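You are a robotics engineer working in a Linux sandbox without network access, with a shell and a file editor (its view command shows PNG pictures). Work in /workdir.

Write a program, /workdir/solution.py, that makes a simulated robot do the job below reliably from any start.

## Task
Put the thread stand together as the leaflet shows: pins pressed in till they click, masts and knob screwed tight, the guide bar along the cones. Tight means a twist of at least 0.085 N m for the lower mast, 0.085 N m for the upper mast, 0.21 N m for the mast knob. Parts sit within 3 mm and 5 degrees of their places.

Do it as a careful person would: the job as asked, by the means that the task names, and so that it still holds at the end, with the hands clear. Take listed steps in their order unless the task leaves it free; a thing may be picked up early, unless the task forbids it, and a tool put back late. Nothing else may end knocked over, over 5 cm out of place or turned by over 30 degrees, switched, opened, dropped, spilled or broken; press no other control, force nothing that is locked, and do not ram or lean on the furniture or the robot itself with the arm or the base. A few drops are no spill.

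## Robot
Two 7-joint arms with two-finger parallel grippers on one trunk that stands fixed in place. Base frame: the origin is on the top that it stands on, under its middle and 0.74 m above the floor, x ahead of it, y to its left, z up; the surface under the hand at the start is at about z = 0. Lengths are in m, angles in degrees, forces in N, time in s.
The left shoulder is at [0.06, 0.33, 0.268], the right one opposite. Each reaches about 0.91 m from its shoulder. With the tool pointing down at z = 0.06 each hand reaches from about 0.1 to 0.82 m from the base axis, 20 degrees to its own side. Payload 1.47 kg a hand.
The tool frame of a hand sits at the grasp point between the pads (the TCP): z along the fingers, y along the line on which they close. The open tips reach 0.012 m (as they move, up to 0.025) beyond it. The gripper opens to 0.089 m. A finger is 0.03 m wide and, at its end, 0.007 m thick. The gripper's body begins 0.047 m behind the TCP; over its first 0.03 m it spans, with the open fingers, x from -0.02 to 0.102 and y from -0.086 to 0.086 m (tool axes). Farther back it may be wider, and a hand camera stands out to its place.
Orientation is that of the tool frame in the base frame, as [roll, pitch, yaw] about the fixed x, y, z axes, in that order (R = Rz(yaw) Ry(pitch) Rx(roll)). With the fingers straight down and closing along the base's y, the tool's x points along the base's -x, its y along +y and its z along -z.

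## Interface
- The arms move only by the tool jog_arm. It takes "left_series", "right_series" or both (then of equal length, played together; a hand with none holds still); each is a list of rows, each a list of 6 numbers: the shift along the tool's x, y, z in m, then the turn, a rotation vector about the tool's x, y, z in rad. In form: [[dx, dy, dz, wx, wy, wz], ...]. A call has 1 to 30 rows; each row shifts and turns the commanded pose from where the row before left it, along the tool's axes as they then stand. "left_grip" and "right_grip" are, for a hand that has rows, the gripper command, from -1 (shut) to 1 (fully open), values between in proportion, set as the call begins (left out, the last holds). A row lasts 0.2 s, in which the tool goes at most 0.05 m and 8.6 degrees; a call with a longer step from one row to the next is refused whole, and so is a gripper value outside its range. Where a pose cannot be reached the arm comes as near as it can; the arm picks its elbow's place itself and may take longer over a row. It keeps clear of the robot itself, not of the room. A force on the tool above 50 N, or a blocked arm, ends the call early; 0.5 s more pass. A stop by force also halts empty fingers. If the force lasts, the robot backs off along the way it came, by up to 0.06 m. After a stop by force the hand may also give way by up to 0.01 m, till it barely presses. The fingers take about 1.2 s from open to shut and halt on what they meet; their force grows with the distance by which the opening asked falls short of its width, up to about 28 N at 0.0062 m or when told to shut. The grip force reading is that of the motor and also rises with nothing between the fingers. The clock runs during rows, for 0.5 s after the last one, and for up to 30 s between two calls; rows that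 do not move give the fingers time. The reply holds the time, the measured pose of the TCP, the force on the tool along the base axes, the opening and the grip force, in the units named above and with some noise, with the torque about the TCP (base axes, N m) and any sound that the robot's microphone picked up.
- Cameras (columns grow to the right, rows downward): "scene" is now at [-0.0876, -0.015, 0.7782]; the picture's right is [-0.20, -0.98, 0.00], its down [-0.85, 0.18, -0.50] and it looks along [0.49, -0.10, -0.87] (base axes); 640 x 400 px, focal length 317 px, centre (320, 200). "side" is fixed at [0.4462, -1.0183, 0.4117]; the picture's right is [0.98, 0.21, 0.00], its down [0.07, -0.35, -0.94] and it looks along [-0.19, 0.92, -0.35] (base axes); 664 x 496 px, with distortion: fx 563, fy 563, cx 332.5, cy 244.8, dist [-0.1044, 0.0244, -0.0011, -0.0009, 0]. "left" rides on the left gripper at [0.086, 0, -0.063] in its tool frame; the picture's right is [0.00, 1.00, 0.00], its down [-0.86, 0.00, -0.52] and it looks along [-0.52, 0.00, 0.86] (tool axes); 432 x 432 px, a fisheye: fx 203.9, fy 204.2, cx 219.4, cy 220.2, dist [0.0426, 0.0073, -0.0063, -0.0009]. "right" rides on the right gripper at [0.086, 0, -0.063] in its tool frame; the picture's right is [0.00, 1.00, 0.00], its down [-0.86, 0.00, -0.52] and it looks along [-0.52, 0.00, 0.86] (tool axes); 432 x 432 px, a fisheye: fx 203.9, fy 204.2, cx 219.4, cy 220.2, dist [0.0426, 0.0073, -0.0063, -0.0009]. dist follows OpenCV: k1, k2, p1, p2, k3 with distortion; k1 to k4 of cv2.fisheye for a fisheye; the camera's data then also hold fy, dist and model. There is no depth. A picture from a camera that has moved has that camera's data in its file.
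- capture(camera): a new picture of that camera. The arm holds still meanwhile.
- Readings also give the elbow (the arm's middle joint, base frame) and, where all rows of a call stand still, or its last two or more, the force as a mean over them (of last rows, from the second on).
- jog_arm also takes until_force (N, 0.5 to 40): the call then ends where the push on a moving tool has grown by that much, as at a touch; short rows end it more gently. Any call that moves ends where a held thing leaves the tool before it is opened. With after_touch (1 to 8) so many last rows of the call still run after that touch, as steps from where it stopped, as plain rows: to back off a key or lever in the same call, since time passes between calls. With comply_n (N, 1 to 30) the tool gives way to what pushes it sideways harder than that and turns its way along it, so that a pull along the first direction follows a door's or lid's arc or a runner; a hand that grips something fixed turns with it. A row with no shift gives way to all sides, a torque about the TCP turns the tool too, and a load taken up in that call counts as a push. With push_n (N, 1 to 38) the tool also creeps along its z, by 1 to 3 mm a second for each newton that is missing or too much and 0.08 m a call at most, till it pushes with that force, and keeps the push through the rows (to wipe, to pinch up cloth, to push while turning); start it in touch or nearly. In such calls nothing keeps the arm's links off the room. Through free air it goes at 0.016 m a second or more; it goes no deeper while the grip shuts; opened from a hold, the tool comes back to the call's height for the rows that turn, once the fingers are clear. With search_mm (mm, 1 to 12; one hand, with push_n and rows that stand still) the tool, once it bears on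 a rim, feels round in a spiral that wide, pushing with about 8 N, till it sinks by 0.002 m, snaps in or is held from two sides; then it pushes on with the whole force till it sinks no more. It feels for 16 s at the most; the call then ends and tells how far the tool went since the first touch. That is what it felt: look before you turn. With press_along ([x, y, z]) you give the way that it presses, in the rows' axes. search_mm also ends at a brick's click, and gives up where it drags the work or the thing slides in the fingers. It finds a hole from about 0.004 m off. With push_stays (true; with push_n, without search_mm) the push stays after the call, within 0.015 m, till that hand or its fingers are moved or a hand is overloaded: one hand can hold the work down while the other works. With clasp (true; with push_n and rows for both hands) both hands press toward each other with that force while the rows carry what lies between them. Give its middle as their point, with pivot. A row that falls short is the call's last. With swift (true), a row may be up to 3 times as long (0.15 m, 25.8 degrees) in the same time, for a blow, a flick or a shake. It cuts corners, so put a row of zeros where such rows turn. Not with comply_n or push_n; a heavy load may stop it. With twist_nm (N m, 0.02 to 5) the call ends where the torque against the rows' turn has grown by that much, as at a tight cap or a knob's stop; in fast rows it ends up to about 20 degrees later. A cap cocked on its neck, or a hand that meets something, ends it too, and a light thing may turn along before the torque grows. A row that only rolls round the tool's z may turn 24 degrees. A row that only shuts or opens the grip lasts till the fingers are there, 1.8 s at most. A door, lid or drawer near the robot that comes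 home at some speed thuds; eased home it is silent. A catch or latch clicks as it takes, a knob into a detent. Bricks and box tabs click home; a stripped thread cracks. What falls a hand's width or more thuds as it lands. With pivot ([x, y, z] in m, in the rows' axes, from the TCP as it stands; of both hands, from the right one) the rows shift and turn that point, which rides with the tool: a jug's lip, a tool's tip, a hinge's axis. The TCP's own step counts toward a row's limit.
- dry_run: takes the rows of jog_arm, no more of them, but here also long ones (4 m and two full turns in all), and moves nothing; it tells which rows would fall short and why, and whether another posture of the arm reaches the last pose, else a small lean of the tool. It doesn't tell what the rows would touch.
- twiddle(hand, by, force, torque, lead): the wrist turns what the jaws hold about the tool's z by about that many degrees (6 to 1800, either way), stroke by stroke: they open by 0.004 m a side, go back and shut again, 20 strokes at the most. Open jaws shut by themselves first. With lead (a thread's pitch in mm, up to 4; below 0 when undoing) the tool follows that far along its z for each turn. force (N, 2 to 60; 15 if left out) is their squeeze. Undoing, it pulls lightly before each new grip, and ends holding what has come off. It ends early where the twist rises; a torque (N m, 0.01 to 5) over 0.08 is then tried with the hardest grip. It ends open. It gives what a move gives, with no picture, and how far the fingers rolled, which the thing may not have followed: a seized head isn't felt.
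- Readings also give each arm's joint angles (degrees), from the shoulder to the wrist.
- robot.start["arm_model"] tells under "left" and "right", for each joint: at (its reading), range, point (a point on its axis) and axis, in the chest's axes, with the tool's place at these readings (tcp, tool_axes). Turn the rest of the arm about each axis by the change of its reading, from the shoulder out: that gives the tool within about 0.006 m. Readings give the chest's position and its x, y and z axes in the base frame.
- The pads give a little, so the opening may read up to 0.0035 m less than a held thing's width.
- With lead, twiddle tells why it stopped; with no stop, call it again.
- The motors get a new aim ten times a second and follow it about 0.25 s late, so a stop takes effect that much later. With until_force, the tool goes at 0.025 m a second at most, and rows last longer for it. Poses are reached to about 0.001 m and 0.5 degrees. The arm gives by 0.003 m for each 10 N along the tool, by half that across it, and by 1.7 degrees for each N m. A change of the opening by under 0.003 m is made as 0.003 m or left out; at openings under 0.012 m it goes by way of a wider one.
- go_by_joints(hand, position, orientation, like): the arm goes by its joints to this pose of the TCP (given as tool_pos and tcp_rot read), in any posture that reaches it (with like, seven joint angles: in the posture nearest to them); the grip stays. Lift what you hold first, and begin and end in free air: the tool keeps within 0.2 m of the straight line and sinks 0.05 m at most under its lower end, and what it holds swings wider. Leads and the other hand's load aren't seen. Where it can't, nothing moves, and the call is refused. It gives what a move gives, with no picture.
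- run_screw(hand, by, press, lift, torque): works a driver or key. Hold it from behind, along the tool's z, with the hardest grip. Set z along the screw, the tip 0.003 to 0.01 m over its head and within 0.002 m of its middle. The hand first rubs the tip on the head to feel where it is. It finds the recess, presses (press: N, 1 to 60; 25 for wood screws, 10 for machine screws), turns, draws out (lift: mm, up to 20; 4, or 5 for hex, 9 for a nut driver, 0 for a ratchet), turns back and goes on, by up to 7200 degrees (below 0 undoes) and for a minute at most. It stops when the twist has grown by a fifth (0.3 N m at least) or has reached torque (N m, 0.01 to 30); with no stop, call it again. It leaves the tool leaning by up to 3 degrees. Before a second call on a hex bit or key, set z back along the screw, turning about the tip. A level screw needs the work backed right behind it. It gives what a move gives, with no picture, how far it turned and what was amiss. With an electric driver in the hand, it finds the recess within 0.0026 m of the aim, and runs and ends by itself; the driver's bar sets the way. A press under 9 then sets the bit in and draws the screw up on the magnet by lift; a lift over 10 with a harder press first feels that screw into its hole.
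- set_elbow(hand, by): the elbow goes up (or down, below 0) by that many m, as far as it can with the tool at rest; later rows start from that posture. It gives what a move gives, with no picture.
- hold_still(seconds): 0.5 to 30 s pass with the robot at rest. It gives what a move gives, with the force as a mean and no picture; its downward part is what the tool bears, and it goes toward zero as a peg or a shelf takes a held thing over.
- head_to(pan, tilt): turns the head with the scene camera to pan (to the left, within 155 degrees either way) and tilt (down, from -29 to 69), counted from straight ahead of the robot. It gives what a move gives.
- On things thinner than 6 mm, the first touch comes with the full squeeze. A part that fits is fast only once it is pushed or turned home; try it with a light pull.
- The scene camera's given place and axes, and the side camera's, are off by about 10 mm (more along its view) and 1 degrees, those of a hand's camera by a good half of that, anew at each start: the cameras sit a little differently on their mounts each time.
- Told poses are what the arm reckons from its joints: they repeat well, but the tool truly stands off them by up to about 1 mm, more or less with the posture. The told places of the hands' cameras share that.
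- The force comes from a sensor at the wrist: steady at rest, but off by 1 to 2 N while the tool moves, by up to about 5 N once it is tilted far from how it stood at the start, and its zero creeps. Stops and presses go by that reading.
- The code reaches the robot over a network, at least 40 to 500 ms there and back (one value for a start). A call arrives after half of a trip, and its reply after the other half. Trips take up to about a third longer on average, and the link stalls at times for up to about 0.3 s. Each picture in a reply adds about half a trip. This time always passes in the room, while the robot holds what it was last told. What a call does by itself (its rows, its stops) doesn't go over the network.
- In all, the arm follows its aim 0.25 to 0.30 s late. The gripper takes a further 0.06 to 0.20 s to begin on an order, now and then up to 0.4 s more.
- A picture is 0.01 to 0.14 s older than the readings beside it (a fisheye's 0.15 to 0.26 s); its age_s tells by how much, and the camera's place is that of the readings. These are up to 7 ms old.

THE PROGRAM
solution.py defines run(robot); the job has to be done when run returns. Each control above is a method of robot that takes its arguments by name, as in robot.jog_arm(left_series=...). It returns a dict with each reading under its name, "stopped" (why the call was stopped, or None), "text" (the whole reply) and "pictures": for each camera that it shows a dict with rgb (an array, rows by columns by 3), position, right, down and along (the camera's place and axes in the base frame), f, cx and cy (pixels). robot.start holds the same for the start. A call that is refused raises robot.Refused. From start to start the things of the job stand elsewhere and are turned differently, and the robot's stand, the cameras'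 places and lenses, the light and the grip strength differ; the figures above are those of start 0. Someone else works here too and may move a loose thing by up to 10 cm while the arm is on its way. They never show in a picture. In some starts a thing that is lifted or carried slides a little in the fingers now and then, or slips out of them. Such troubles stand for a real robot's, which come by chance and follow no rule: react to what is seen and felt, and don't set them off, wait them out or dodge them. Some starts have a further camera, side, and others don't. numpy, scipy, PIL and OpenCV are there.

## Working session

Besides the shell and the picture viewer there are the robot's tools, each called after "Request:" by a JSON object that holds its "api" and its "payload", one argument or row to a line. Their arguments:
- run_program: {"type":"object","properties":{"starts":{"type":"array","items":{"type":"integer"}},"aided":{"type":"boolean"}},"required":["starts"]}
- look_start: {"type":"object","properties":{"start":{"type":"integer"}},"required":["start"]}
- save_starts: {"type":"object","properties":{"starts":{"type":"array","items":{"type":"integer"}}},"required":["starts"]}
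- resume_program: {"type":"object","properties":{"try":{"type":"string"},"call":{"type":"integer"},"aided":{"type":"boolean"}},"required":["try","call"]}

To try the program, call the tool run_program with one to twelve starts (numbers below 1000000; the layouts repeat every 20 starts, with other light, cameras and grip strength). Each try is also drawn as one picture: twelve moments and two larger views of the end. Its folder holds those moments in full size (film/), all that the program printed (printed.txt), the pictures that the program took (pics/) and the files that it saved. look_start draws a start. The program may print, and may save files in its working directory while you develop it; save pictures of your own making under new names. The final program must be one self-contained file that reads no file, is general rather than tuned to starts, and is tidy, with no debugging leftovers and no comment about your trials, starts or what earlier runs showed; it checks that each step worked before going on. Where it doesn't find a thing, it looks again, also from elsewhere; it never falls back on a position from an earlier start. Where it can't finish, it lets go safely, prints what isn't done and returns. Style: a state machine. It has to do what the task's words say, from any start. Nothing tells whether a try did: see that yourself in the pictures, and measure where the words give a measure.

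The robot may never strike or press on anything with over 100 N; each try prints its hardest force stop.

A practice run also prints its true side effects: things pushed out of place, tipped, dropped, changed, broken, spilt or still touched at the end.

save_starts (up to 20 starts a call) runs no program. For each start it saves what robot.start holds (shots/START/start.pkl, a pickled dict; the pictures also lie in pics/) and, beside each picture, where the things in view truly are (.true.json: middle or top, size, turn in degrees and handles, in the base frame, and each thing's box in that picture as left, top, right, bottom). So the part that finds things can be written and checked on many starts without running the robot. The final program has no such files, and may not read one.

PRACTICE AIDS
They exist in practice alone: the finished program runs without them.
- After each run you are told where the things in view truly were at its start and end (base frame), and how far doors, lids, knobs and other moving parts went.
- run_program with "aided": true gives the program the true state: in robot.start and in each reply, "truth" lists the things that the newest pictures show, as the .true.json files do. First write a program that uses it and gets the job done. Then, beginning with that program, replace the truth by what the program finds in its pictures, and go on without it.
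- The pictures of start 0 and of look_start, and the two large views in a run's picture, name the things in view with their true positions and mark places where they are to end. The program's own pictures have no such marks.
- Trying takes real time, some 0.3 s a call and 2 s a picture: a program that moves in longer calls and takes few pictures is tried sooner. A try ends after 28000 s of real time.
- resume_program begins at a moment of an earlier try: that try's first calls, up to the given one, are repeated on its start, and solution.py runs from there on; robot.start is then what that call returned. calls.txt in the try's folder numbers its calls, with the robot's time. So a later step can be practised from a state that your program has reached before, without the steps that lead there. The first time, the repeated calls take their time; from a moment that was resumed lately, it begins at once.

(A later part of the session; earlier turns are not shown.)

```bash
cd /workdir && cat src/60_job.py
```

```text
# ---------------------------------------------------------------- the job

class State(Enum):
    SURVEY = auto()  # calibrate the cameras and note where things are
    NEXT = auto()  # take up the leaflet's next step
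    FIND = auto()  # look for its part
    PLAN = auto()  # choose an arm, a grasp and a way to put the part down
    REPLAN = auto()  # choose another way for the part in the hand
    PICK = auto()  # take hold of the part
    SET_DOWN = auto()  # where the part can be taken in a better way
    CARRY = auto()  # to over its seat
    LOCATE = auto()  # find the base anew
    FIT = auto()  # put the part on or in
    FASTEN = auto()  # press, screw or turn it home
    EASE = auto()  # undo the knob a little, so that the guide bar can be set right
    CHECK = auto()  # let go and look
    RECOVER = auto()  # after a setback
    REVIEW = auto()  # look over the finished stand
    STOP = auto()


class Job:
    TRIES = 10  # setbacks allowed in one step
    MOST_SKEW = 3.0  # of the guide bar

    def __init__(self, robot):
        self.robot, self.table, self.steps = robot, Table(robot), leaflet_steps()
        self.step = self.arm = self.grasp = self.place = self.trouble = self.failed_in = None
        self.part = None  # the thing that the step is about
        self.last_seen = None  # where to look for it first
        self.to_seat = self.just_seen = self.base_located = self.reviewed = False
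        self.ruled_out = []  # (arm, tool pose) that proved out of reach in this step
        self.setbacks = self.set_downs = self.repairs = 0

    def run(self):
        state = State.SURVEY
        while state is not State.STOP:
            try:
                state = getattr(self, state.name.lower())()
            except (Setback, self.robot.Refused) as trouble:
                self.trouble, self.setbacks = trouble, self.setbacks + 1
                self.failed_in = self.failed_in if state is State.RECOVER else state
                state = State.STOP if self.step is None or self.setbacks > self.TRIES else State.RECOVER
        self.finish()

    # -- the held part

    @property
    def holding(self):
        return self.arm is not None and self.arm.laden

    def held(self):
        return Thing(self.step.kind, self.arm.pose @ self.grasp.hold)

    def foot_height(self):
        return self.held().pose[2, 3]

    def over_seat(self, height):
        """The tool pose that has the held part upright over its seat, its foot at this height."""
        seat, part = self.step.seat(self.table.base, height), (self.place @ self.grasp.hold)[:3, :3]
        rotation = swing(part[:, 2], Z) @ part
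        rotation = turn(Z, skew(Thing(self.step.kind, frame(rotation=rotation)), self.table.base)) @ rotation
        return frame(seat[:3, 3], rotation) @ inverse(self.grasp.hold)

    def askew(self, thing):
        return abs(skew(thing, self.table.base)) > self.MOST_SKEW

    def gripped(self):
        return self.arm.opening > 0.55 * self.grasp.width

    def bring(self, goal):
        """Carries the part to a tool pose, and corrects the grasp by what the hand camera shows there."""
        table, arm = self.table, self.arm
        table.go(arm, table.way(arm, arm.pose, goal, arm.bulk, self.part))
        if not self.gripped():
            raise Setback("the part is not in the hand")
        view, tool, expected = arm.look(), arm.pose, self.held()
        slides = [way * length for way in (tool[:3, 2], -Z)[:1 + (self.grasp.lean > 5)]
                  for length in np.arange(-0.004, 0.04, 0.002)]
        guesses = [Thing(expected.kind, shifted(expected.pose, slide)) for slide in slides]
        best = max(guesses, key=lambda thing: verdict(thing, [view]) - 3 * np.linalg.norm(thing.centre - expected.centre))
        seen = refine(best, [view], [0.0015, 0.0003, 0.003, 0.2, 1.5, 0.2], tool[:3, :3], (3, 2, 2))
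        if seen.score > THERE:
            self.grasp.hold = inverse(tool) @ seen.pose
        return view.without([self.held()])

    def lift(self):
        """Raises the part a little, unless it is fast."""
        return self.arm.feel(shifted(self.arm.pose, 0.015 * Z), 10.0) < 0.008

    def let_go(self):
        self.arm.grip(self.grasp.opening)
        self.arm.cargo = None
        self.arm.move(self.grasp.before(self.arm.pose), rest=2, exact=False)

    def forget_part(self):
        self.table.loose = [thing for thing in self.table.loose if thing is not self.part]

    def note_part(self, thing):
        self.forget_part()
        self.part, self.last_seen = thing, thing.centre
        self.table.loose.append(thing)

    def complete(self):
        self.forget_part()
        self.step.part = Thing(self.step.kind, self.step.seat(self.table.base, self.step.home))
        self.table.fitted.append(self.step.part)
        self.reviewed = False
        return State.NEXT

    def reopen(self, step):
        self.table.fitted.remove(step.part)
        self.table.suspected.append(step.part)
        step.part = None

    # -- the states

    def survey(self):
        self.table.survey()
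        return State.NEXT

    def next(self):
        self.step = next((step for step in self.steps if not step.part), None)
        if not self.reviewed and (self.step is None or self.step.kind is BAR):
            return State.REVIEW
        if self.step is None:
            return State.STOP
        self.setbacks, self.set_downs, self.ruled_out, self.just_seen = 0, 0, [], False
        seat = self.step.seat(self.table.base, 0.0)[:3, 3]
        known = [thing for thing in self.table.loose if thing.kind is self.step.kind]
        self.part = min(known, key=lambda thing: gap(thing.centre, seat) - thing.score, default=None)
        self.last_seen = self.part.centre if self.part else seat
        if self.part and self.part.tilt < 25 and self.part.kind is not KNOB:
            return State.PLAN
        return State.FIND

    def find(self):
        self.forget_part()
        thing = self.table.hunt(self.step, self.last_seen, CLOSE if self.part else HIGH)
        self.table.suspected = []
        if thing is None:
            self.trouble = f"no {self.step.kind.name} is to be seen"
            return State.STOP
        self.note_part(thing)
        self.just_seen = True
        if self.step.holds(thing, self.table.base) and not self.step.needs_force and not self.askew(thing):
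            return self.complete()
        return State.PLAN

    def plan(self):
        for arm in [arm for arm in self.table.out if arm.askew]:
            self.table.park(arm)
        plan = Planner(self.table, self.step, self.part, self.ruled_out, self.set_downs).from_table()
        self.arm, self.grasp, self.place, self.to_seat = plan.arm, plan.grasp, plan.place, plan.to_seat
        return State.PICK

    def replan(self):
        arm = self.arm
        if self.failed_in is State.REPLAN:
            arm.move(shifted(arm.pose, (0.45 - arm.pose[2, 3]) * Z), exact=False)
            arm.straighten(arm.facing(arm.foot + 0.35 * X + 0.45 * Z, 0))
            self.ruled_out = []
        plan = Planner(self.table, self.step, self.part, self.ruled_out, self.set_downs).from_hand(arm, self.grasp)
        self.place, self.to_seat = plan.place, plan.to_seat
        return State.CARRY if self.to_seat else State.SET_DOWN

    def sight(self):
        """The part's pose as the hand camera shows it just before the grasp."""
        part, view = self.part, self.arm.look()
        slide = np.array([0.004, 0.004, 0, 0, 0, 3.0 * (part.lying or not part.kind.round)])
        seen = refine(part, [view], slide, reaches=(5, 3, 2))
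        if seen.score < THERE or gap(seen.centre, part.centre) > 0.006:
            if self.just_seen and seen.score > THERE / 2:
                return part.pose
            self.table.missed += [part] * self.just_seen
            raise Setback("the part is not where it was")
        if part.views:
            seen = refine(settle(part, part.views + (view,), self.table.supports), [view], slide / 3, reaches=(3, 2))
        rotation = swing(part.pose[:3, 2], seen.pose[:3, 2]) @ part.pose[:3, :3] if part.kind.round else seen.pose[:3, :3]
        return frame(seen.centre, rotation) @ frame(-part.kind.middle)

    def pick(self):
        table, arm, grasp = self.table, self.arm, self.grasp
        table.go(arm, table.free_way(arm, grasp.before(grasp.pose)), opening=grasp.opening)
        pose = self.sight()
        grasp.pose = pose @ inverse(grasp.hold)
        grasp.pose = shifted(grasp.pose, Z * max(0.0, sunk(apply(grasp.pose, gripper_points(grasp.width)), table.supports) + 0.001))
        arm.move(grasp.pose @ frame(Z * (0.022 - grasp.backoff)))
        if arm.feel(grasp.pose, 6.0) > 0.005:
            table.missed.append(self.part)
            raise Setback("something is in the fingers' way")
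        grasp.hold = inverse(arm.pose) @ pose
        arm.grip(0.0)
        if abs(arm.opening - grasp.width + 0.001) > 0.005:
            table.missed.append(self.part)
            self.let_go()
            raise Setback("the fingers did not close on the part")
        arm.cargo, arm.heard, self.base_located = grasp.load(self.step.kind), "", False
        if self.step.holds(self.part, table.base):
            return State.FASTEN
        self.step.rolled = 0.0
        if not self.lift():
            table.missed.append(self.part)
            raise Setback("the part does not come up")
        return State.CARRY if self.to_seat else State.SET_DOWN

    def set_down(self):
        self.bring(shifted(self.place, HOVER * Z))
        if self.arm.feel(shifted(self.place, -0.003 * Z), 3.0) > 0.007 and self.step.kind is PIN and not self.held().lying:
            self.arm.seek(4, 9)
        self.note_part(self.held())
        self.set_downs += 1
        self.let_go()
        return State.FIND

    def carry(self):
        view = self.bring(self.over_seat(self.step.meets + HOVER))
        return State.FIT if self.base_located or self.table.base_stands([view]) else State.LOCATE

    def locate(self):
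        self.table.find_base(self.arm)
        self.base_located = True
        return State.CARRY

    def fit(self):
        arm, step = self.arm, self.step
        if step.kind is PIN:
            arm.feel(self.over_seat(step.meets - 0.003), 2.0)
            arm.seek(4, 15)
        else:
            entered = step.meets - 0.008
            for force in (3.0, 8.0):
                if self.foot_height() > max(entered, step.rests) + 0.0018:
                    arm.feel(self.over_seat(entered), force)
            if self.foot_height() > max(entered, step.rests) + 0.0018:
                arm.seek(5, 9)
            arm.feel(self.over_seat(step.rests - 0.004), 6.0)
            if self.foot_height() > step.rests + step.slack:
                raise Setback("the part does not go on")
        if not self.gripped():
            raise Setback("the part is not in the hand")
        if not step.needs_force:
            return State.CHECK
        if self.grasp.lean < 10:
            return State.FASTEN
        self.note_part(Thing(step.kind, step.seat(self.table.base, step.rests)))
        self.just_seen = False
        self.let_go()
        return State.PLAN

    def press_home(self):
        """Presses ever harder till the click.  Failing that, fingers that rest on the collar tell the depth."""
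        arm = self.arm
        for force in np.minimum(np.arange(12, 80, 4), 40):
            if "snap" not in arm.heard:
                arm.press(force)
        tips = arm.pose[2, 3] - tip_reach(arm.opening)
        arm.press(0)
        if not self.gripped() or "snap" not in arm.heard and abs(tips - self.step.home - PIN_COLLAR) > 0.002:
            raise Setback("the pin did not click")

    def screw_home(self):
        arm, step = self.arm, self.step
        lowest = arm.pose[2, 3] - max(0.0, min(self.foot_height(), step.rests) - step.home - 0.002)
        arm.cargo, self.last_seen = None, apply(self.table.base, step.place)
        for _ in range(5):
            rolled, tight = arm.screw(1800, step.torque)
            step.rolled += rolled
            if tight and step.rolled > 0.6 * 360 * (step.rests - step.home) / PITCH:
                return
            arm.move(shifted(arm.pose, max(0.0, lowest - arm.pose[2, 3]) * Z))  # the fingers work their way down
        raise Setback("the thread does not tighten")

    def turn_home(self):
        pivot, start = self.step.seat(self.table.base, 0.0), self.arm.pose
        angles = np.linspace(0, skew(self.held(), self.table.base), 20)
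        self.arm.move(*(pivot @ frame(rotation=turn(Z, angle)) @ inverse(pivot) @ start for angle in angles))

    def fasten(self):
        if any(map(self.askew, self.table.fitted)) and self.step.kind is KNOB:
            return State.EASE
        if self.step.torque:
            self.screw_home()
        elif self.step.needs_force:
            self.press_home()
        else:
            self.turn_home()
        return State.CHECK

    def ease(self):
        self.step.rolled -= abs(self.arm.screw(-240, 1.0)[0])
        self.let_go()
        self.reopen(next(step for step in self.steps if step.kind is BAR))
        return State.NEXT

    def check(self):
        table, step = self.table, self.step
        self.let_go()
        self.last_seen = apply(table.base, step.place)
        if step.kind is not PIN:
            seen = table.on_seat(step, [self.arm.look()])
            if seen.score < THERE or not step.holds(seen, table.base) or self.askew(seen):
                raise Setback("the part is not in its place")
        return self.complete()

    def recover(self):
        arm, barred = self.arm, isinstance(self.trouble, (OutOfReach, Overload))
        if barred and self.failed_in in (State.PICK, State.SET_DOWN, State.CARRY):
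            self.ruled_out.append((arm, self.place if self.holding else self.grasp.pose))
        in_hand = self.holding and self.gripped() and not isinstance(self.trouble, Dropped)
        if in_hand and self.failed_in not in (State.PICK, State.FIT, State.FASTEN):
            return State.REPLAN
        if in_hand and self.lift():
            if self.to_seat and self.setbacks % 3:
                return State.CARRY if self.base_located else State.LOCATE
            self.place, self.to_seat = self.grasp.pose, False
            return State.SET_DOWN
        if self.holding:
            self.forget_part()
            self.part, self.last_seen = None, arm.pose[:3, 3]
        if self.holding or self.failed_in in (State.PICK, State.FASTEN):
            self.let_go()
        self.table.suspected = [Thing(self.step.kind, self.step.seat(self.table.base, self.step.meets))]
        if self.failed_in in (State.FASTEN, State.CHECK):
            self.table.find_base(arm)
        return State.FIND

    def review(self):
        """Takes up again the steps whose parts are no longer in place; for the guide bar, the knob's first."""
        table, self.reviewed = self.table, True
        views, amiss = table.views_of(table.base[:3, 3], 0.3), []
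        for step, following in zip(self.steps, self.steps[1:]):
            if step.part and step.kind in (CUSHION, *CONES, BAR) and views:
                seen = table.on_seat(step, views)
                if step.kind is BAR and seen.score > THERE and self.askew(seen):
                    step.part.pose = seen.pose
                    amiss.append(following)
                elif step.kind is not BAR and seen.score < THERE - 0.05:
                    amiss.append(step)
        for step in amiss:
            self.reopen(step)
        self.repairs += len(amiss)
        if self.repairs > 4:
            self.trouble = "parts keep leaving their places"
            return State.STOP
        return State.NEXT

    def finish(self):
        """Puts down what is still held, takes the hands away and tells what is left to do."""
        try:
            if self.holding and self.gripped():
                self.arm.feel(shifted(self.arm.pose, -self.held().bottom * Z), 3.0)
                self.let_go()
            for arm in list(self.table.out):
                self.table.park(arm)
        except (Setback, self.robot.Refused):
            pass
        left = [step.name for step in self.steps if not step.part]
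        print(f"Not done: {', '.join(left)} ({self.trouble})" if left else "The thread stand is together.")


def run(robot):
    Job(robot).run()
```

```bash
cd /workdir && cat src/40_arm.py src/35_find.py
```

```text
# ---------------------------------------------------------------- the arms

OPEN = 0.089
STILL = np.zeros(6)
WRIST = -0.28 * Z  # in the tool frame
GIVE = np.array([0.00015, 0.00015, 0.0003])  # how far the hanging tool yields to a newton
FOREARM = 0.065  # radius round the line from the elbow to the wrist
FINGER = ((16, 0, 7, 0, 6), (16, 0, 15, 6, 44), (16, 5, 28, 44, 54), (16, 5, 38, 54, 66), (8, 10, 43, 61, 100))
HOUSING = (Box((-22, 22), (-50, 50), (-80, -47)), Box((-32, 32), (-54, 54), (-115, -80)),
           Box((-39, 39), (-50, 50), (-180, -115)), Box((-55, 55), (-55, 55), (-310, -180)),
           Box((72, 112), (-16, 16), (-100, -58)), Box((36, 80), (-7, 7), (-130, -90)))


class Setback(Exception):
    """Something did not go as planned."""


class Dropped(Setback):
    """The held part left the fingers."""


class Overload(Setback):
    """The force on the tool passed the robot's limit."""


class OutOfReach(Setback):
    """The arm did not get where it was sent."""


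MISHAPS = {"left the tool": Dropped, "passed its limit": Overload, "blocked": OutOfReach}


def tip_reach(opening):
    """How far the finger tips lie beyond the TCP."""
    return float(np.sqrt(0.055 ** 2 - (opening / 2 - 0.009) ** 2) - 0.030)


def fingers(opening):
    half, tip = opening * 500, tip_reach(opening) * 1000
    return [Box((-x, x), (side * (half + inner), side * (half + outer)), (tip - back, tip - front))
            for side in (-1, 1) for x, inner, outer, front, back in FINGER]


@cache
def hull_points(opening_mm):
    """Points all over the gripper and the wrist, in the tool frame."""
    return np.vstack([box.skin(0.009) for box in fingers(opening_mm / 1000)]
                     + [box.skin(step) for box, step in zip(HOUSING, (0.011, 0.02, 0.03, 0.04, 0.016, 0.02))])


def gripper_points(opening):
    return hull_points(round(opening * 1000))


class Arm:
    """One arm with its gripper and hand camera."""

    def __init__(self, robot, name, readings):
        self.robot, self.name, self.readings = robot, name, readings
        self.model = robot.start["arm_model"][name]
        self.foot = flat(self.model["point"][0])
        self.sense = np.sign(self.model["axis"][6][2])
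        self.side = np.sign(self.foot[1])
        self.mount, self.tint = np.eye(4), 1.0
        self.cargo = None  # points of what it holds, in the tool frame
        self.heard = ""

    def reading(self, key):
        return self.readings[f"{self.name}_{key}"]

    @property
    def pose(self):
        return frame(self.reading("tool_pos"), Rotation.from_euler("xyz", self.reading("tcp_rot"), True).as_matrix())

    @property
    def laden(self):
        return self.cargo is not None

    @property
    def bulk(self):
        """The points that ride on the tool."""
        return np.vstack([gripper_points(self.opening), self.cargo]) if self.laden else gripper_points(OPEN)

    @property
    def opening(self):
        return float(np.clip(self.reading("grip_width"), 0.0, OPEN))

    @property
    def askew(self):
        """Whether the elbow has wandered to the side, as it does over many moves."""
        return abs(self.reading("joint angles")[2]) > 30

    def facing(self, position, roll):
        """A pose with the fingers down and the camera turned by `roll` from pointing away from the arm's foot."""
        return frame(position, tool_rotation(bearing(position - self.foot) + roll))

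    def roll(self, pose):
        return wrap(tool_yaw(pose[:3, :3]) - bearing(pose[:3, 3] - self.foot))

    def route(self, goals, shift=0.04, angle=7.5, start=None):
        """Poses through the goals that go round the arm's foot and never wind the wrist past its stop."""
        poses = [self.pose if start is None else start]
        wrist = self.sense * self.reading("joint angles")[6] if start is None else 0.0
        roll = wrist + wrap(self.roll(poses[0]) - wrist)
        for goal in goals:
            start = poses[-1]
            a, b = start[:3, 3] - self.foot, goal[:3, 3] - self.foot
            change = self.roll(goal) - roll
            if abs(wrap(change)) < 30:
                change = wrap(change)
            yaw, turned = bearing(a) + roll, change + wrap(bearing(b) - bearing(a))
            room, wrist_room = (min(0.24, *(gap(apply(pose, point), self.foot) for pose in (start, goal)))
                                for point in (0 * Z, WRIST))
            count = max(1.0, np.linalg.norm(b - a) / shift, np.hypot(turned, between(start[:3, 2], goal[:3, 2])) / angle)
            for t in np.linspace(0, 1, int(np.ceil(count)) + 1)[1:]:
                p, along = a + t * (b - a), unit(start[:3, 2] + t * (goal[:3, 2] - start[:3, 2]))
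                ahead, aside, _ = turn(Z, -bearing(p)) @ along * WRIST[2]
                least = max(room, np.sqrt(max(0.0, wrist_room ** 2 - aside ** 2)) - ahead)
                p[:2] *= max(1.0, least / gap(p, 0 * Z))
                poses.append(frame(self.foot + p, tool_rotation(yaw + t * turned, along)))
            roll += change
        return poses

    def way_out(self, pose, other):
        """Poses that lead from one beside or behind the foot to its front, past the head post."""
        angle, outward = bearing(pose[:3, 3] - self.foot), flat(pose[:3, 3] - self.foot)
        gate = 60 * np.sign(angle)
        if abs(angle) < 90 or bearing(other[:3, 3] - self.foot) / gate > 1:
            return []
        drawn_in = shifted(pose, unit(outward) * min(0.0, 0.23 - np.linalg.norm(outward)))
        return [drawn_in, frame(self.foot, turn(Z, gate - angle)) @ shifted(drawn_in, -self.foot)]

    def joints(self, angles):
        """The points and the axes of the joints, and the tool's pose, at these joint angles."""
        model, points, axes = self.model, [], []
        link = frame(self.readings["chest position"], np.transpose(self.readings["chest axes"]))
        for point, axis, change in zip(np.array(model["point"]), model["axis"], angles - model["at"]):
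            points.append(apply(link, point))
            axes.append(link[:3, :3] @ axis)
            link = link @ frame(point, turn(axis, change)) @ frame(-point)
        return np.array(points), np.array(axes), link @ frame(model["tcp"], np.transpose(model["tool_axes"]))

    def forearm(self, goals):
        """The points that the forearm and the wrist pass as the joints follow the goals with the least turning."""
        angles, passed = np.array(self.reading("joint angles")), []
        for pose in self.route(goals):
            for _ in range(2):
                points, axes, tool = self.joints(angles)
                rates = np.hstack([np.cross(axes, tool[:3, 3] - points), axes]).T
                miss = step_between(tool, pose).reshape(2, 3) @ tool[:3, :3].T
                angles += np.degrees(np.linalg.lstsq(rates, miss.ravel(), rcond=0.01)[0])
            passed += [*np.linspace(points[3], points[4], 10), points[4] + 0.03 * axes[5], points[4] - 0.03 * axes[5]]
        return np.array(passed)

    def reaches(self, goals):
        for coarseness in (1, 2, 4):
            poses = self.route(goals, 0.08 * coarseness, 25 * coarseness)
            if len(poses) <= 31:
                break
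        rows = [step_between(a, b).tolist() for a, b in zip(poses, poses[1:])]
        try:
            return "fall short" not in self.robot.dry_run(**{f"{self.name}_series": rows})["text"]
        except self.robot.Refused:
            return False

    def jog(self, rows, opening=None, **options):
        options[f"{self.name}_series"] = [row.tolist() for row in rows]
        if opening is not None:
            options[f"{self.name}_grip"] = float(np.clip(2 * opening / OPEN - 1, -1, 1))
        reply = self.robot.jog_arm(**options)
        self.readings.update(reply)
        self.heard += str(reply.get("heard"))
        stop = reply["stopped"] or ""
        for words, mishap in MISHAPS.items():
            if words in stop:
                raise mishap(stop)
        if stop and not options.keys() & {"until_force", "search_mm"}:
            raise Setback(stop)

    def move(self, *goals, opening=None, rest=0, exact=True):
        """Goes through the goals, then stands still for `rest` rows."""
        for _ in range(3):
            poses, rows = self.route(goals), []
            for a, b in zip(poses, poses[1:]):
                whole = step_between(a, b)
                parts = int(max(np.linalg.norm(whole[:3]) / 0.048, np.linalg.norm(whole[3:]) / 0.145))
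                for left in range(parts + 1, 0, -1):
                    rows.append(step_between(a, b) / left)
                    a = a @ twisted(rows[-1])
            rows += [STILL] * rest
            for first in range(0, len(rows), 30):
                self.jog(rows[first:first + 30], opening)
                opening = None
            miss, goals = step_between(self.pose, goals[-1]), goals[-1:]
            if not exact or np.linalg.norm(miss[:3]) < 0.003 and np.linalg.norm(miss[3:]) < 0.02:
                return
            if np.linalg.norm(miss[:3]) > 0.02 or np.linalg.norm(miss[3:]) > 0.1:
                break
        raise OutOfReach(f"the {self.name} arm fell short")

    def straighten(self, pose):
        """Goes by the joints to a pose in free air, with the elbow over the line from the foot to the hand."""
        first = np.sign(self.model["axis"][0][2]) * bearing(pose[:3, 3] - self.foot)
        with suppress(self.robot.Refused):
            self.readings.update(self.robot.go_by_joints(
                hand=self.name, position=pose[:3, 3].tolist(), like=[float(first), -35, 0, 130, 0, 85, 0],
                orientation=Rotation.from_matrix(pose[:3, :3]).as_euler("xyz", True).tolist()))

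    def feel(self, goal, force):
        """Creeps to the goal unless it meets something; returns the distance left."""
        whole = step_between(self.pose, goal)
        length = max(float(np.linalg.norm(whole[:3])), 1e-4)
        marks = np.r_[np.arange(0, length - 0.014, max(0.005, length / 20)), np.arange(max(0, length - 0.012), length, 0.002), length]
        start = self.pose
        poses = [start @ twisted(whole * mark / length) for mark in marks]
        self.jog([step_between(a, b) for a, b in zip(poses, poses[1:])], until_force=force)
        return float(np.linalg.norm(step_between(self.pose, goal)[:3]))

    def seek(self, radius_mm, force):
        """Feels round for the hole under what it holds and pushes that down."""
        self.jog([STILL] * 5, search_mm=radius_mm, push_n=force, press_along=(-Z @ self.pose[:3, :3]).tolist())

    def press(self, force):
        """Shifts the aim slowly, so that the tool comes to push down with this force and not sideways."""
        shift = (np.array(self.reading("force")) - force * Z) * GIVE
        with suppress(Overload):
            self.jog([np.r_[shift @ self.pose[:3, :3] / 4, 0, 0, 0]] * 4)

    def screw(self, angle, torque):
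        """Turns what is between the fingers clockwise; returns how far, and whether it is tight."""
        reply = self.robot.twiddle(hand=self.name, by=angle, force=25, torque=torque, lead=1 if angle > 0 else -1)
        self.readings.update(reply)
        return reply["fingers rolled"], "torque asked" in str(reply["stopped"])

    def grip(self, opening):
        self.jog([STILL], opening)

    def look(self):
        view = View(self.robot.capture(camera=self.name)["pictures"][self.name], self.mount, self.tint)
        for box in fingers(self.opening) + [HOUSING[0], Box((-22, 22), (-70, 70), (-80, -50))]:
            view.blank(apply(self.pose, box.skin(0.02)))
        return view
# ---------------------------------------------------------------- finding things

def likeness(view, colour):
    if colour not in view.maps:
        view.maps[colour] = colour(view).astype(np.float32)
    return view.maps[colour]


def patches(thing, view, coloured):
    """For each colour of a thing: where the view shows it, and which points of the outline bound it."""
    for colour, bounds in ((thing.colour, coloured), (thing.kind.trim_colour, ~coloured)):
        if colour and bounds.any():
            yield likeness(view, colour), bounds


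def outline(thing, view):
    """The thing's visible edges in its own frame: points, tangents, and which bound its colour."""
    kind, eye = thing.kind, apply(inverse(thing.pose), view.eye)
    march = np.linspace(-0.06, 0.06, 81)
    edges = []
    for solid in kind.solids:
        points, tangents = rim(solid.corners, eye)
        rays = points[:, None] + march[:, None] * unit(eye - points)[:, None]
        free, coloured = np.ones(len(points), bool), np.full(len(points), solid in kind.body)
        for other in set(kind.solids) - {solid}:
            alike = solid in kind.body and other in kind.body
            free &= other.distance(rays[:, alike | (march >= 0)]).min(axis=1) > 2e-4
            if kind.trim_colour:  # the other colour may cover what lies just within the edge
                within = 0.003 * unit(solid.corners.mean(axis=0) - points)
                coloured ^= other.distance(rays[:, march > 0.004] + within[:, None]).min(axis=1) < 0
        edges.append((points[free], tangents[free], coloured[free]))
    return tuple(map(np.concatenate, zip(*edges)))


def facing_spots(thing, view):
    """For each spot that faces the camera: the image in which it stands out, and its rim."""
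    eye = apply(inverse(thing.pose), view.eye)
    for spot in thing.kind.spots:
        disc = Drum((spot.z, spot.width)).corners + flat(spot.at) / 1000
        if spot.side * unit(eye - disc[0])[2] > 0.4:
            yield -getattr(view, spot.channel), *rim(disc, eye)


def snugness(thing, view, points, tangents, strength):
    """How exactly the edges follow an outline once that is shifted and swollen a little."""
    edge = trace(view, view.colours, thing.pose, points, tangents, 3, 1e-6)
    offsets, moves, snug = edge.misfit(thing.pose), np.c_[edge.outward, np.ones(len(points))], 1.0
    for _ in range(2):
        pull = moves.T * strength * snug
        move = np.linalg.solve(pull @ moves + 0.075 * len(points) * np.eye(3), pull @ offsets)
        snug = np.exp(-((offsets - moves @ move) / 0.65) ** 2)
    return snug


def agreement(thing, view, strict=False):
    """How well a view bears out a thing, from 0 to about 1, and the share of it that is in sight."""
    def across(image, points, tangents, reach):
        pixels, outward = normals(view, apply(thing.pose, points), tangents @ thing.pose[:3, :3].T)
        seen = sample(view.clear, pixels + 3 * outward) * sample(view.clear, pixels - 3 * outward) > 0.99
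        sideways = outward[:, ::-1] * [1, -1]
        return [sample(image, pixels + step) for step in
                (-reach * outward, reach * outward, -reach * sideways, reach * sideways)] + [seen]

    kind = thing.kind
    points, tangents, coloured = outline(thing, view)
    inner, outer, before, behind, seen = across(view.colours, points, tangents, 1.5)
    if seen.mean() < (0.3 if strict else 0.08) or not (kind.trim_colour or (seen & coloured).any()):
        return 0.0, 0.0
    change = np.linalg.norm(inner - outer, axis=1) - np.linalg.norm(before - behind, axis=1)
    edges, weight = ramp(change / (inner[:, 2] + outer[:, 2] + 1.0), 0.0, 0.12) * seen, seen * 1.0
    if strict:
        edges *= snugness(thing, view, points, tangents, edges)
    if kind.thin:  # its ends tell a rod from any other straight edge
        flank = (np.abs(tangents[:, 2]) > 0.9) & (np.abs(np.hypot(*points[:, :2].T) - kind.girth / 2) < 0.001)
        weight[flank] /= 4
    marks = [np.average(edges, weights=weight)]
    depth = max(2.2, 0.09 * view.focal[0] * min(kind.girth, 0.03) / np.linalg.norm(view.eye - thing.centre))
    for image, bounds in patches(thing, view, coloured):
        inner, outer = across(image, points, tangents, depth)[:2]
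        if (seen & bounds).any():
            marks.append(0.02 + 0.98 * np.average(inner * (1.0 - 0.7 * outer), weights=weight * bounds))
    spots = [across(*spot, 1.5) for spot in facing_spots(thing, view)]
    spots = [ramp(inner - outer, 0.0, 0.1)[shown].mean() for inner, outer, _, _, shown in spots if shown.any()]
    factor = 0.6 + 0.52 * np.mean(spots) if spots else 1.0
    return float(factor * np.prod(marks) ** (1 / len(marks))), float(seen.mean())


def verdict(thing, views, strict=False):
    """The agreement of several views; near ones count more."""
    scores, shares = np.array([agreement(thing, view, strict) for view in views]).T
    nearness = np.array([1 / np.linalg.norm(view.eye - thing.centre) for view in views])
    return float(np.average(scores, weights=shares * nearness ** 2) if shares.any() else 0.0)


def refine(thing, views, spread, axes=np.eye(3), reaches=(8, 4, 2, 2)):
    """Fits a thing's outline to the views; `spread` is its freedom along and about `axes`."""
    start, centre = thing.pose, thing.centre
    about = frame(centre, axes)
    spread = np.r_[spread[:3], np.radians(spread[3:]), 1.0] + 1e-6
    guess = np.zeros(7)
    thing = Thing(thing.kind, start, views=tuple(views))

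    def posed(v):
        return about @ twisted(v[:6]) @ inverse(about) @ start

    for reach in reaches:
        traces = []
        for view in (view for view in views if view.shows(apply(thing.pose, thing.kind.corners)).any()):
            points, tangents, coloured = outline(thing, view)
            if reach > 4:
                traces += [trace(view, image, thing.pose, points[bounds], tangents[bounds], reach, 0.2)
                           for image, bounds in patches(thing, view, coloured)]
            else:
                traces.append(trace(view, view.colours, thing.pose, points, tangents, reach, 5.0))
                traces += [trace(view, image, thing.pose, *edge, reach, 0.05) for image, *edge in facing_spots(thing, view)]
        if not traces:
            break
        guess = solve(lambda v: np.concatenate([t.misfit(posed(v), swell=v[6]) for t in traces]) * min(1, 3 / reach),
                      guess, spread)
        thing.pose = posed(guess)
    thing.score = verdict(thing, views)
    return thing


def hunches(kind, views, centre, reach, rotations, level, cell):
    """Rough poses round a spot of the table at which the views show a patch of the kind's colour."""
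    grid = np.stack(np.meshgrid(*[np.arange(c - reach, c + reach, cell) for c in centre[:2]], [0.0]), -1)[:, :, 0]
    colours = list(filter(None, (Thing(kind, frame(rotation=rotations[0])).colour, kind.trim_colour)))
    images = [np.max([likeness(view, colour) for colour in colours], axis=0) for view in views]
    layers, found = {}, []

    def layer(offset):
        z = round(offset[2] / 0.01)
        if z not in layers:
            total, weight = 0.0, 1.0
            for view, image in zip(views, images):
                pixels = view.project(grid + Z * z * 0.01)
                share = sample(view.clear, pixels) / np.sum((grid - view.eye) ** 2, axis=-1)
                total, weight = total + share * sample(image, pixels), weight + share
            layers[z] = (total / weight).astype(np.float32)
        return cv2.warpAffine(layers[z], np.c_[np.eye(2), -offset[:2] / cell], grid.shape[1::-1])

    body = np.vstack([solid.corners for solid in (kind.solids if kind.trim_colour else kind.body)])
    for rotation in rotations:
        pose = frame(-rotation @ kind.middle, rotation)
        pose[2, 3] += level - Thing(kind, pose).bottom
        corners = apply(pose, body)
        points, tangents = rim(corners, 10 * Z, kind.size / 60)
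        outward = np.cross(Z, tangents)
        core = np.linspace(body.min(axis=0), body.max(axis=0), 12)[1:-1] * (Z if kind.round else X + Z)
        inner = np.vstack([points[::2] - 0.004 * outward[::2], apply(pose, core)])
        votes = np.mean([layer(p) for p in inner], axis=0) - np.mean([layer(p) for p in points + 0.007 * outward], axis=0)
        peaks = (votes == cv2.dilate(votes, np.ones((7, 7)))) & (votes > 0.08)
        found += [Thing(kind, shifted(pose, p), float(vote)) for p, vote in zip(grid[peaks], votes[peaks])]
    return sorted(found, key=lambda thing: -thing.score)


def distinct(things, distance, angle=181.0):
    """Drops things that nearly repeat a better one."""
    kept = []
    for thing in sorted(things, key=lambda t: -t.score):
        if not any(gap(thing.centre, other.centre) < distance
                   and between(thing.pose[:3, 2], other.pose[:3, 2]) < angle for other in kept):
            kept.append(thing)
    return kept


def settle(thing, views, supports, reaches=(4, 2, 2)):
    """Fits a loose thing, and sets it quite upright and quite on its support if it is nearly so."""
    kind = thing.kind
    if kind.round:
        give = 1.0 if kind.thin and thing.tilt < 30 else 12.0
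        thing = refine(thing, views, [0.006, 0.006, 0.005, give, give, 10.0], reaches=reaches)
    else:
        thing = refine(thing, views, [0.008, 0.006, 0.005, 0.0, 2.0, 10.0], thing.pose[:3, :3], reaches)
    rotation, upright = thing.pose[:3, :3], thing.tilt < (1.5 if kind is BAR else 5.0 if kind.size > 0.03 else 9.0)
    if upright:
        rotation = swing(rotation[:, 2], Z) @ rotation
    pose = frame(thing.centre, rotation) @ frame(-kind.middle)
    lifts = [sunk(apply(pose, kind.skin), supports)] + [kind.perch - pose[2, 3]] * (upright and kind.perch > 0)
    lift = min(lifts, key=abs)
    if abs(lift) < 0.004:
        spin = 0.0 if upright and kind.round else 3.0
        thing = refine(Thing(kind, shifted(pose, lift * Z)), views, [0.003, 0.003, 0, 0, 0, spin], reaches=(2, 2))
    odd = min(abs(thing.tilt - tilt) for tilt in kind.tilts) > 20
    doubt = 0.02 * (thing.tilt > 25) + 0.06 * odd + ramp(lift, 0.004, 0.05) + 0.08 * ramp(-lift, 0.004, 0.01)
    thing.score = verdict(thing, views, strict=True) - doubt
    return thing


def lengthwise(thing, views):
    """The best pose of a long thing when it is slid along itself or turned end for end."""
    kind = thing.kind
    along, flips = (Z, (0, 180)) if kind.round else (X, (0,))
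    guesses = [Thing(kind, thing.pose @ frame(kind.middle + along * slide, turn(X, flip)) @ frame(-kind.middle))
               for slide, flip in itertools.product(np.linspace(-0.4, 0.4, 25) * kind.size, flips)]
    return max(guesses, key=lambda guess: verdict(guess, views, strict=True))


def search(kind, views, centre, reach, level, tilts, free):
    """Rough poses of things of a kind round a spot, the likeliest first; `free` tells where one could be."""
    for tilt in tilts:
        yaws = range(0, 360 if kind.round else 180, 6 if kind.thin or kind is BAR else 15)
        rotations = [turn(Z, yaw) @ turn(X, tilt) for yaw in ([0] if kind.round and tilt % 180 == 0 else yaws)]
        rough = hunches(kind, views, centre, reach, rotations, level, 0.002 if kind.thin and not tilt else 0.004)
        yield from distinct(list(filter(free, rough[:400])), 0.012 if kind.thin else 0.02, 40)[:16 if kind.thin else 9]


def spot_flat(kind, views, centre, reach, rotations):
    """The likeliest place of a big thing on the table, or None."""
    rough = distinct(hunches(kind, views, centre, reach, rotations, kind.corners[:, 2].min(), kind.size / 32), 0.02)
    fitted = [refine(thing, views, [0.015, 0.015, 0, 0, 0, 4], reaches=(12, 8, 5, 3)) for thing in rough[:8]]
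    return max((thing for thing in fitted if thing.score > 0.5), key=lambda thing: thing.score, default=None)


def turns(pose, most, tilt=0):
    """Rotations that differ from a pose's by up to `most` about the vertical."""
    return [pose[:3, :3] @ turn(Z, yaw) @ turn(X, tilt) for yaw in range(-most, most + 1, 5)]
```

```bash
cd /workdir && cat dev/spy.py dev/cfg_bar.py dev/off.py dev/build.sh dev/lg.sh; cat dev/load.py; ls runs | tail -20
```

```text
import pickle as _pk, time as _tm, traceback as _tb
_run = run
_CFG = dict(stop_after=None, survey_only=False)
try: exec(open('/workdir/dev/cfg.py').read())
except FileNotFoundError: pass
def run(robot):
    log = open('log.txt', 'w'); rec = dict(pics=[], states=[]); t0 = _tm.time(); S = dict(clock=0., truth=robot.start.get('truth'), state='')
    def P(*a): print('%6.1f' % S['clock'], *a, file=log, flush=True)
    mm = lambda v: np.round(np.asarray(v, float) * 1000, 1).tolist()
    names = {'pin': 'cone pin', 'holder': 'cone holder', 'pincushion': 'stand pincushion', 'knob': 'mast knob'}
    def versus(th):
        nm = names.get(th.kind.name, 'quilting thread cone' if 'cone' in th.kind.name else th.kind.name)
        c = [t for t in (S['truth'] or []) if t['name'] == nm]
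        s = '%s %.2f at %s tilt %.0f' % (th.kind.name, th.score, mm(th.centre), th.tilt)
        if c:
            t = min(c, key=lambda t: np.linalg.norm(th.centre - t['centre'])); s += ' ERR %s truetilt %s' % (mm(th.centre - t['centre']), t['tilt'])
        return s
    if 'arm_model' not in robot.start: robot.start['arm_model'] = _pk.load(open('/workdir/shots/0/start.pkl', 'rb'))['arm_model']
    rec['ck'] = {}; rec['start'] = {k: v for k, v in robot.start.items() if k not in ('pictures', 'truth')}; rec['joints'] = []
    _CFG.update(S=S, rec=rec)
    class Proxy:
        start = robot.start; Refused = robot.Refused
        def __getattr__(s, name):
            def call(**k):
                try: r = getattr(robot, name)(**k)
                except robot.Refused as e: P('   REFUSED', name, str(e)[:200]); S['n'] = S.get('n', 0) + 1; raise
                S['clock'] = r.get('clock') or S['clock']; S['n'] = S.get('n', 0) + 1
                if name == 'jog_arm': rec['joints'].append((S['clock'], r['left_joint angles'], r['right_joint angles']))
                if name == 'capture':
                    S['truth'] = r.get('truth') or S['truth']; p = dict(r['pictures'][k['camera']]); arm = [a for a in job.table.arms if a.name == k['camera']]
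                    p.update(cam=k['camera'], truth=r.get('truth'), state=S['state'], step=job.step and job.step.name, clock=S['clock'])
                    if arm: p.update(tool=arm[0].pose, opening=arm[0].opening, hold=job.grasp and job.grasp.hold.copy(), part=job.part and job.part.pose.copy(), base=job.table.base, loose=[(t.kind.name, t.pose) for t in job.table.loose], fitted=[(t.kind.name, t.pose) for t in job.table.fitted])
                    rec['pics'].append(p); P('   pic', len(rec['pics']) - 1, k['camera'], 'call', S['n'])
                elif name == 'dry_run':
                    if 'fall short' in r['text']: P('   dry:', r['text'][:150].replace('hand would fall short', '').replace('\n', ' '))
                else:
                    h = k.get('hand') or ('left' if 'left_series' in k else 'right'); o = {a: (b if not isinstance(b, list) else len(b)) for a, b in k.items() if a != 'hand'}
                    if name == 'go_by_joints': P('   GBJ', rec['joints'][-1][1 if h == 'left' else 2], '->', r[h + '_joint angles'])
                    x = {a[:12]: str(b).replace('stopped in ','').replace(' hand)',')').replace('the force on the tool changed by as much as was asked','touch').split('; the comm')[0][:90] for a, b in r.items() if not (a.startswith(('left', 'right', 'chest', 'head', 'stopped in', 'stops so')) or a in ('text', 'clock', 'truth', 'pictures')) and b is not None}
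                    if name != 'head_to' and (x or len(o) > 1 or S['state'] == 'fasten') and (x or S['state'] not in ('survey', 'find')): P('   ', name[:3], h[0], ' '.join('%s=%s' % (a.split('_')[-1], round(b, 2)) for a, b in o.items()), '->', mm(r[h + '_tool_pos']), 'F', r[h + '_force'], 'w', r[h + '_grip_width'], 'q7', r[h + '_joint angles'][6], x or '', ('foot %.1f' % (1000 * (frame(r[h + '_tool_pos'], Rotation.from_euler('xyz', r[h + '_tcp_rot'], True).as_matrix()) @ job.grasp.hold)[2, 3])) if job.holding else '')
                return r
            return call
    job = Job(Proxy())
    def hook(name):
        f = getattr(job, name)
        def g():
            S['state'] = name; t = _tm.process_time()
            if S['clock'] > _CFG.get('limit', 1e9): return State.STOP
            if name in ('next', 'find'):
                T = job.table; pl = lambda L: [(x.kind.name, x.pose, x.score) for x in L]
                rec['ck'][S.get('n', 0)] = dict(state=name, base=T.base, leaflet=T.leaflet.pose, boards=pl(T.boards), racks=pl(T.racks), loose=pl([x for x in T.loose if name == 'next' or x is not job.part]), done=[bool(x.part) for x in job.steps], rolled=[x.rolled for x in job.steps], cal=[(a.mount, a.tint) for a in T.arms], out=[a.name for a in T.out], last=job.last_seen, readings={k: v for k, v in T.arms[0].readings.items() if k not in ('pictures', 'truth')})
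            if name in _CFG.get('before', {}): _CFG['before'][name](job, P)
            P(name.upper(), job.step.name if job.step else '', 'call', S.get('n', 0))
            try: r = f()
            except Setback as e: P('  SETBACK', e); S.setdefault('sb', []).append('%s/%s: %s' % (job.step and job.step.name, name, 'DROP' if 'left the tool' in str(e) else str(e)[-24:])); raise
            if name == 'survey':
                P('  base', mm(job.table.base[:2, 3]), round(bearing(job.table.base[:3, 0]), 2), 'boards', [(round(b.score, 2), mm(apply(inverse(job.table.base), b.centre)[:2])) for b in job.table.boards]); rec['base'] = job.table.base; rec['boards'] = [b.pose for b in job.table.boards]
                S['truth'] = list({(t['name'], tuple(t['centre'])): t for p in rec['pics'] for t in p['truth'] or []}.values())
                for th in job.table.loose: P('  ', versus(th))
                if _CFG['survey_only']: return State.STOP
            if name == 'locate': P('  base', mm(job.table.base[:2, 3]), round(bearing(job.table.base[:3, 0]), 2))
            if name == 'find' and r is not State.STOP: P('  found', versus(job.part))
            if name in ('plan', 'replan'): P('  ' + ('ASIDE ' if not job.to_seat else '') + 'plan %s lean %.0f slant %.0f roll %.0f->%.0f w %.1f cost %.2f cpu %.1f' % (job.arm.name, job.grasp.lean, between(job.grasp.pose[:3, 2], -Z), job.arm.roll(job.grasp.pose), job.arm.roll(job.place), job.grasp.width * 1000, job.grasp.cost, _tm.process_time() - t))
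            if name == 'next' and job.step and job.step.name == _CFG['stop_after']: return State.STOP
            return r
        setattr(job, name, g)
    for st in State:
        if st is not State.STOP: hook(st.name.lower())
    _refine = globals()['refine']
    def spy_refine(th, views, *a, **k):
        r = _refine(th, views, *a, **k)
        import sys
        if sys._getframe(1).f_code.co_name in ('bring', 'check', 'review', 'sight', 'on_seat'): P('   fit:', versus(r), 'moved', mm(r.centre - th.centre), 'skew %.1f' % skew(r, job.table.base) if r.kind is BAR else '')
        return r
    globals()['refine'] = spy_refine
    try:
        if 'resume' in _CFG:
            R = _pk.load(open('/workdir/runs/%s/rec.pkl' % _CFG['resume'][0], 'rb')); c = R['ck'][_CFG['resume'][1]]; S['n'] = _CFG['resume'][1]
            robot.start['arm_model'] = R['start']['arm_model']; T = job.table = Table(job.robot); T.arms[0].readings.update(c['readings'])
            K = {k.name: k for k in (PIN, HOLDER, CUSHION, LOWER_MAST, UPPER_MAST, *CONES, BAR, KNOB, RACK, RESTS)}
            T.base = rec['base'] = c['base']; T.leaflet = Thing(EASEL, c['leaflet']); T.boards = [Thing(k, b[1]) for k, b in zip((PIN_BOARD, CONE_BOARD), c['boards'])]; rec['boards'] = [b.pose for b in T.boards]
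            T.racks, T.loose = ([Thing(K[n], p, sc) for n, p, sc in c[key]] for key in ('racks', 'loose')); T.out = [a for a in T.arms if a.name in c['out']]
            for a, (m, t) in zip(T.arms, c['cal']): a.mount, a.tint = m, t
            for st, d, ro in zip(job.steps, c['done'], c['rolled']):
                st.rolled = ro
                if d: st.part = Thing(st.kind, st.seat(T.base, st.home)); T.fitted.append(st.part)
            def first():
                if c['state'] == 'next': return State.NEXT
                job.next(); job.part = None; job.last_seen = c['last']; return State.FIND
            job.survey = first
        if 'script' in _CFG: _CFG['script'](job, P)
        else: job.run()
    except Exception: P(_tb.format_exc()); print(_tb.format_exc()[-400:])
    finally:
        rec['cal'] = {a.name: (rec.get('base'), a.mount, a.tint) for a in job.table.arms}; rec['leaflet'] = job.table.leaflet.pose
        rgb = [p.pop('rgb', None) for p in rec['pics']]
        for i in range(0, len(rgb), 40): _pk.dump(rgb[i:i + 40], open('rgb%02d.pkl' % (i // 40), 'wb'))
        _pk.dump(rec, open('rec.pkl', 'wb')); print('sim %.0f real %.0f cpu %.0f rss %.0f' % (S['clock'], _tm.time() - t0, _tm.process_time(), __import__('resource').getrusage(0).ru_maxrss / 1e3), '; '.join(S.get('sb', [])[:8]))
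def _turn_bar(job, P):
    if job.step and job.step.kind is BAR and job.step.part and not _CFG.get('turned'):
        _CFG['turned'] = 1; a = job.arm; ang = (40, -25, 8, -75)[int(abs(job.table.base[0, 3]) * 1000) % 4]; P('EXPERIMENT turn bar', ang)
        a.feel(job.over_seat(job.step.home), 6); a.grip(0); piv = job.step.seat(job.table.base, 0); st = a.pose
        if abs(a.roll(st) + ang) > 140: ang = -ang
        a.move(*(piv @ frame(rotation=turn(Z, x)) @ inverse(piv) @ st for x in np.linspace(0, ang, 20))); job.let_go()
_CFG.update(limit=2400, before={'next': _turn_bar})
exec(open('/workdir/dev/load.py').read())
class Fake:
    class Refused(Exception): pass
    def __init__(s,R): s.start=dict(R['start'])
    def dry_run(s,**k): return dict(text='every row is in reach')
def restore(run,call=None,clock=None):
    R=pickle.load(open(f'/workdir/runs/{run}/rec.pkl','rb'))
    if clock is not None: call=max(k for k,c in R['ck'].items() if c['readings']['clock']<=clock)
    c=R['ck'][call]; job=Job(Fake(R)); T=job.table; T.arms[0].readings.update(c['readings'])
    K = {k.name: k for k in (PIN, HOLDER, CUSHION, LOWER_MAST, UPPER_MAST, *CONES, BAR, KNOB, RACK, RESTS)}
    T.base = c['base']; T.leaflet = Thing(EASEL, c['leaflet']); T.boards = [Thing(k, b[1]) for k, b in zip((PIN_BOARD, CONE_BOARD), c['boards'])]
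    T.racks, T.loose = ([Thing(K[n], p, sc) for n, p, sc in c[key]] for key in ('racks', 'loose')); T.out = [a for a in T.arms if a.name in c['out']]
    for st, d in zip(job.steps, c['done']):
        if d: st.part = Thing(st.kind, st.seat(T.base, st.home)); T.fitted.append(st.part)
    job.step=next(s for s in job.steps if not s.part); T.make_room=lambda arm:None
    p=next((p for p in R['pics'] if p['clock']>c['readings']['clock'] and p['state']=='pick'),None)
    if p is not None:
        part=Thing(job.step.kind,p['part']); T.loose=[t for t in T.loose if not (t.kind is part.kind and gap(t.centre,part.centre)<.03)]; job.note_part(part)
    return job,R
#!/bin/bash
cd /workdir
python3 - "$@" <<'P'
import glob,sys
fs=sorted(glob.glob('src/*.py'))+sys.argv[1:]
open('solution.py','w').write('\n\n\n'.join(open(f).read().strip('\n') for f in fs)+'\n')
P
python3 -m py_compile solution.py && wc -l solution.py
#!/bin/bash
# lg.sh RUN FROM_PATTERN N : compact log
sed -n "/$2/,\$p" /workdir/runs/$1/log.txt | grep -v "pic \|dry:\|grip=1.0" | sed "s/, 'stops so far': '[^']*'//; s/{'stops so far': '[^']*'}//; s/series=/r/; s/ q7 [-0-9.]*//; s/  */ /g; s/'//g; s/, /,/g; s/it sank and bears again,or is held from two sides/sank/" | cut -c1-${4:-170} | head -${3:-60}
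import glob,pickle,sys,json,time
sys.path.insert(0,'/workdir/dev')
from mont import mont
for _f in sorted(glob.glob('/workdir/src/*.py')): exec(compile(open(_f).read(),_f,'exec'))
np.set_printoptions(precision=2,suppress=True,linewidth=200)
def truths(n):
    T={}
    for f in glob.glob(f'/workdir/shots/{n%20}/pics/*.true.json'):
        d=json.load(open(f)); d=d if isinstance(d,list) else d.get('things',d.get('truth',[]))
        for t in d: T[(t['name'],tuple(t['centre']))]=t
    return list(T.values())
def dots(im,px,col,scale):
    for q in px:
        if np.all(np.abs(q)<5000): cv2.circle(im,tuple(((q+.5)*scale-.5).round().astype(int).tolist()),1,col,-1)
def big(v,scale): return cv2.resize(np.clip(v.raw,0,255).astype(np.uint8),None,fx=scale,fy=scale,interpolation=cv2.INTER_CUBIC)
def draw(im,v,th,scale,col=(255,0,0)):
    p,t,c=outline(th,v); dots(im,v.project(apply(th.pose,p)),col,scale)
    for h in facing_spots(th,v): dots(im,v.project(apply(th.pose,h[1])),(0,255,255),scale)
def crop(v,th,n=240,col=(255,0,0),grow=1.35):
    c=th.centre; look=unit(c-v.eye); side=unit(np.cross(look,Z)); up=np.cross(side,look); half=th.kind.size*grow
    g=np.linspace(-half,half,n); G=c+g[None,:,None]*side-g[:,None,None]*up; px=v.project(G)
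    im=np.clip(sample(v.raw,px)*(0.6+0.4*sample(v.clear,px))[...,None],0,255).astype(np.uint8)
    def put(P,col):
        d=apply(th.pose,P)-v.eye; d=d/(d@look)[:,None]*np.linalg.norm(c-v.eye)
        dots(im,np.c_[d@side+half,half-d@up]/(2*half)*(n-1),col,1)
    put(outline(th,v)[0],col)
    for h in facing_spots(th,v): put(h[1],(0,255,255))
    return im
NAMES={'cone pin':[PIN],'cone holder':[HOLDER],'stand pincushion':[CUSHION],'lower mast':[LOWER_MAST],'upper mast':[UPPER_MAST],'quilting thread cone':list(CONES),'guide bar':[BAR],'mast knob':[KNOB]}
def survey_views(st,C):
    P=pickle.load(open(f'/workdir/runs/012_start{st}/pics.pkl','rb')); V=[]
    for p in P[:16]:
        v=View(p,*C[st,p['cam']][1:]); v.clear[340:]=0; v.clear[250:,:150]=0; v.clear[250:,285:]=0; V.append(v)
    return V,P
_R={}
def rec(run):
    if run not in _R:
        _R.clear(); R=_R[run]=pickle.load(open(f'/workdir/runs/{run}/rec.pkl','rb'))
        for p,im in zip(R['pics'],[im for f in sorted(glob.glob(f'/workdir/runs/{run}/rgb*.pkl')) for im in pickle.load(open(f,'rb'))]): p['rgb']=im
    return _R[run]
def view(R,i):
    p=R['pics'][i]; b,m,t=R['cal'][p['cam']]; v=View(p,m,t)
    for box in fingers(p['opening']) + [HOUSING[0], Box((-22, 22), (-70, 70), (-80, -50))]:
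        v.blank(apply(p['tool'], box.skin(0.02)))
    return v
def true_thing(p,kind,near=None):
    nm=[k for k,v in NAMES.items() if kind in v][0]; c=[t for t in p['truth'] if t['name']==nm]
    if not c: return None
    t=min(c,key=lambda t:np.linalg.norm(np.array(t['centre'])-near)) if near is not None else c[0]
    return Thing(kind,frame(np.array(t['centre'])-kind.middle))
023_start11
023_start15
023_start17
023_start19
023_start2
023_start3
023_start4
023_start5
023_start7
023_start8
024_start17
024_start3
024_start7
024_start8
025_start0
025_start1
025_start15
025_start19
025_start5
025_start8
```

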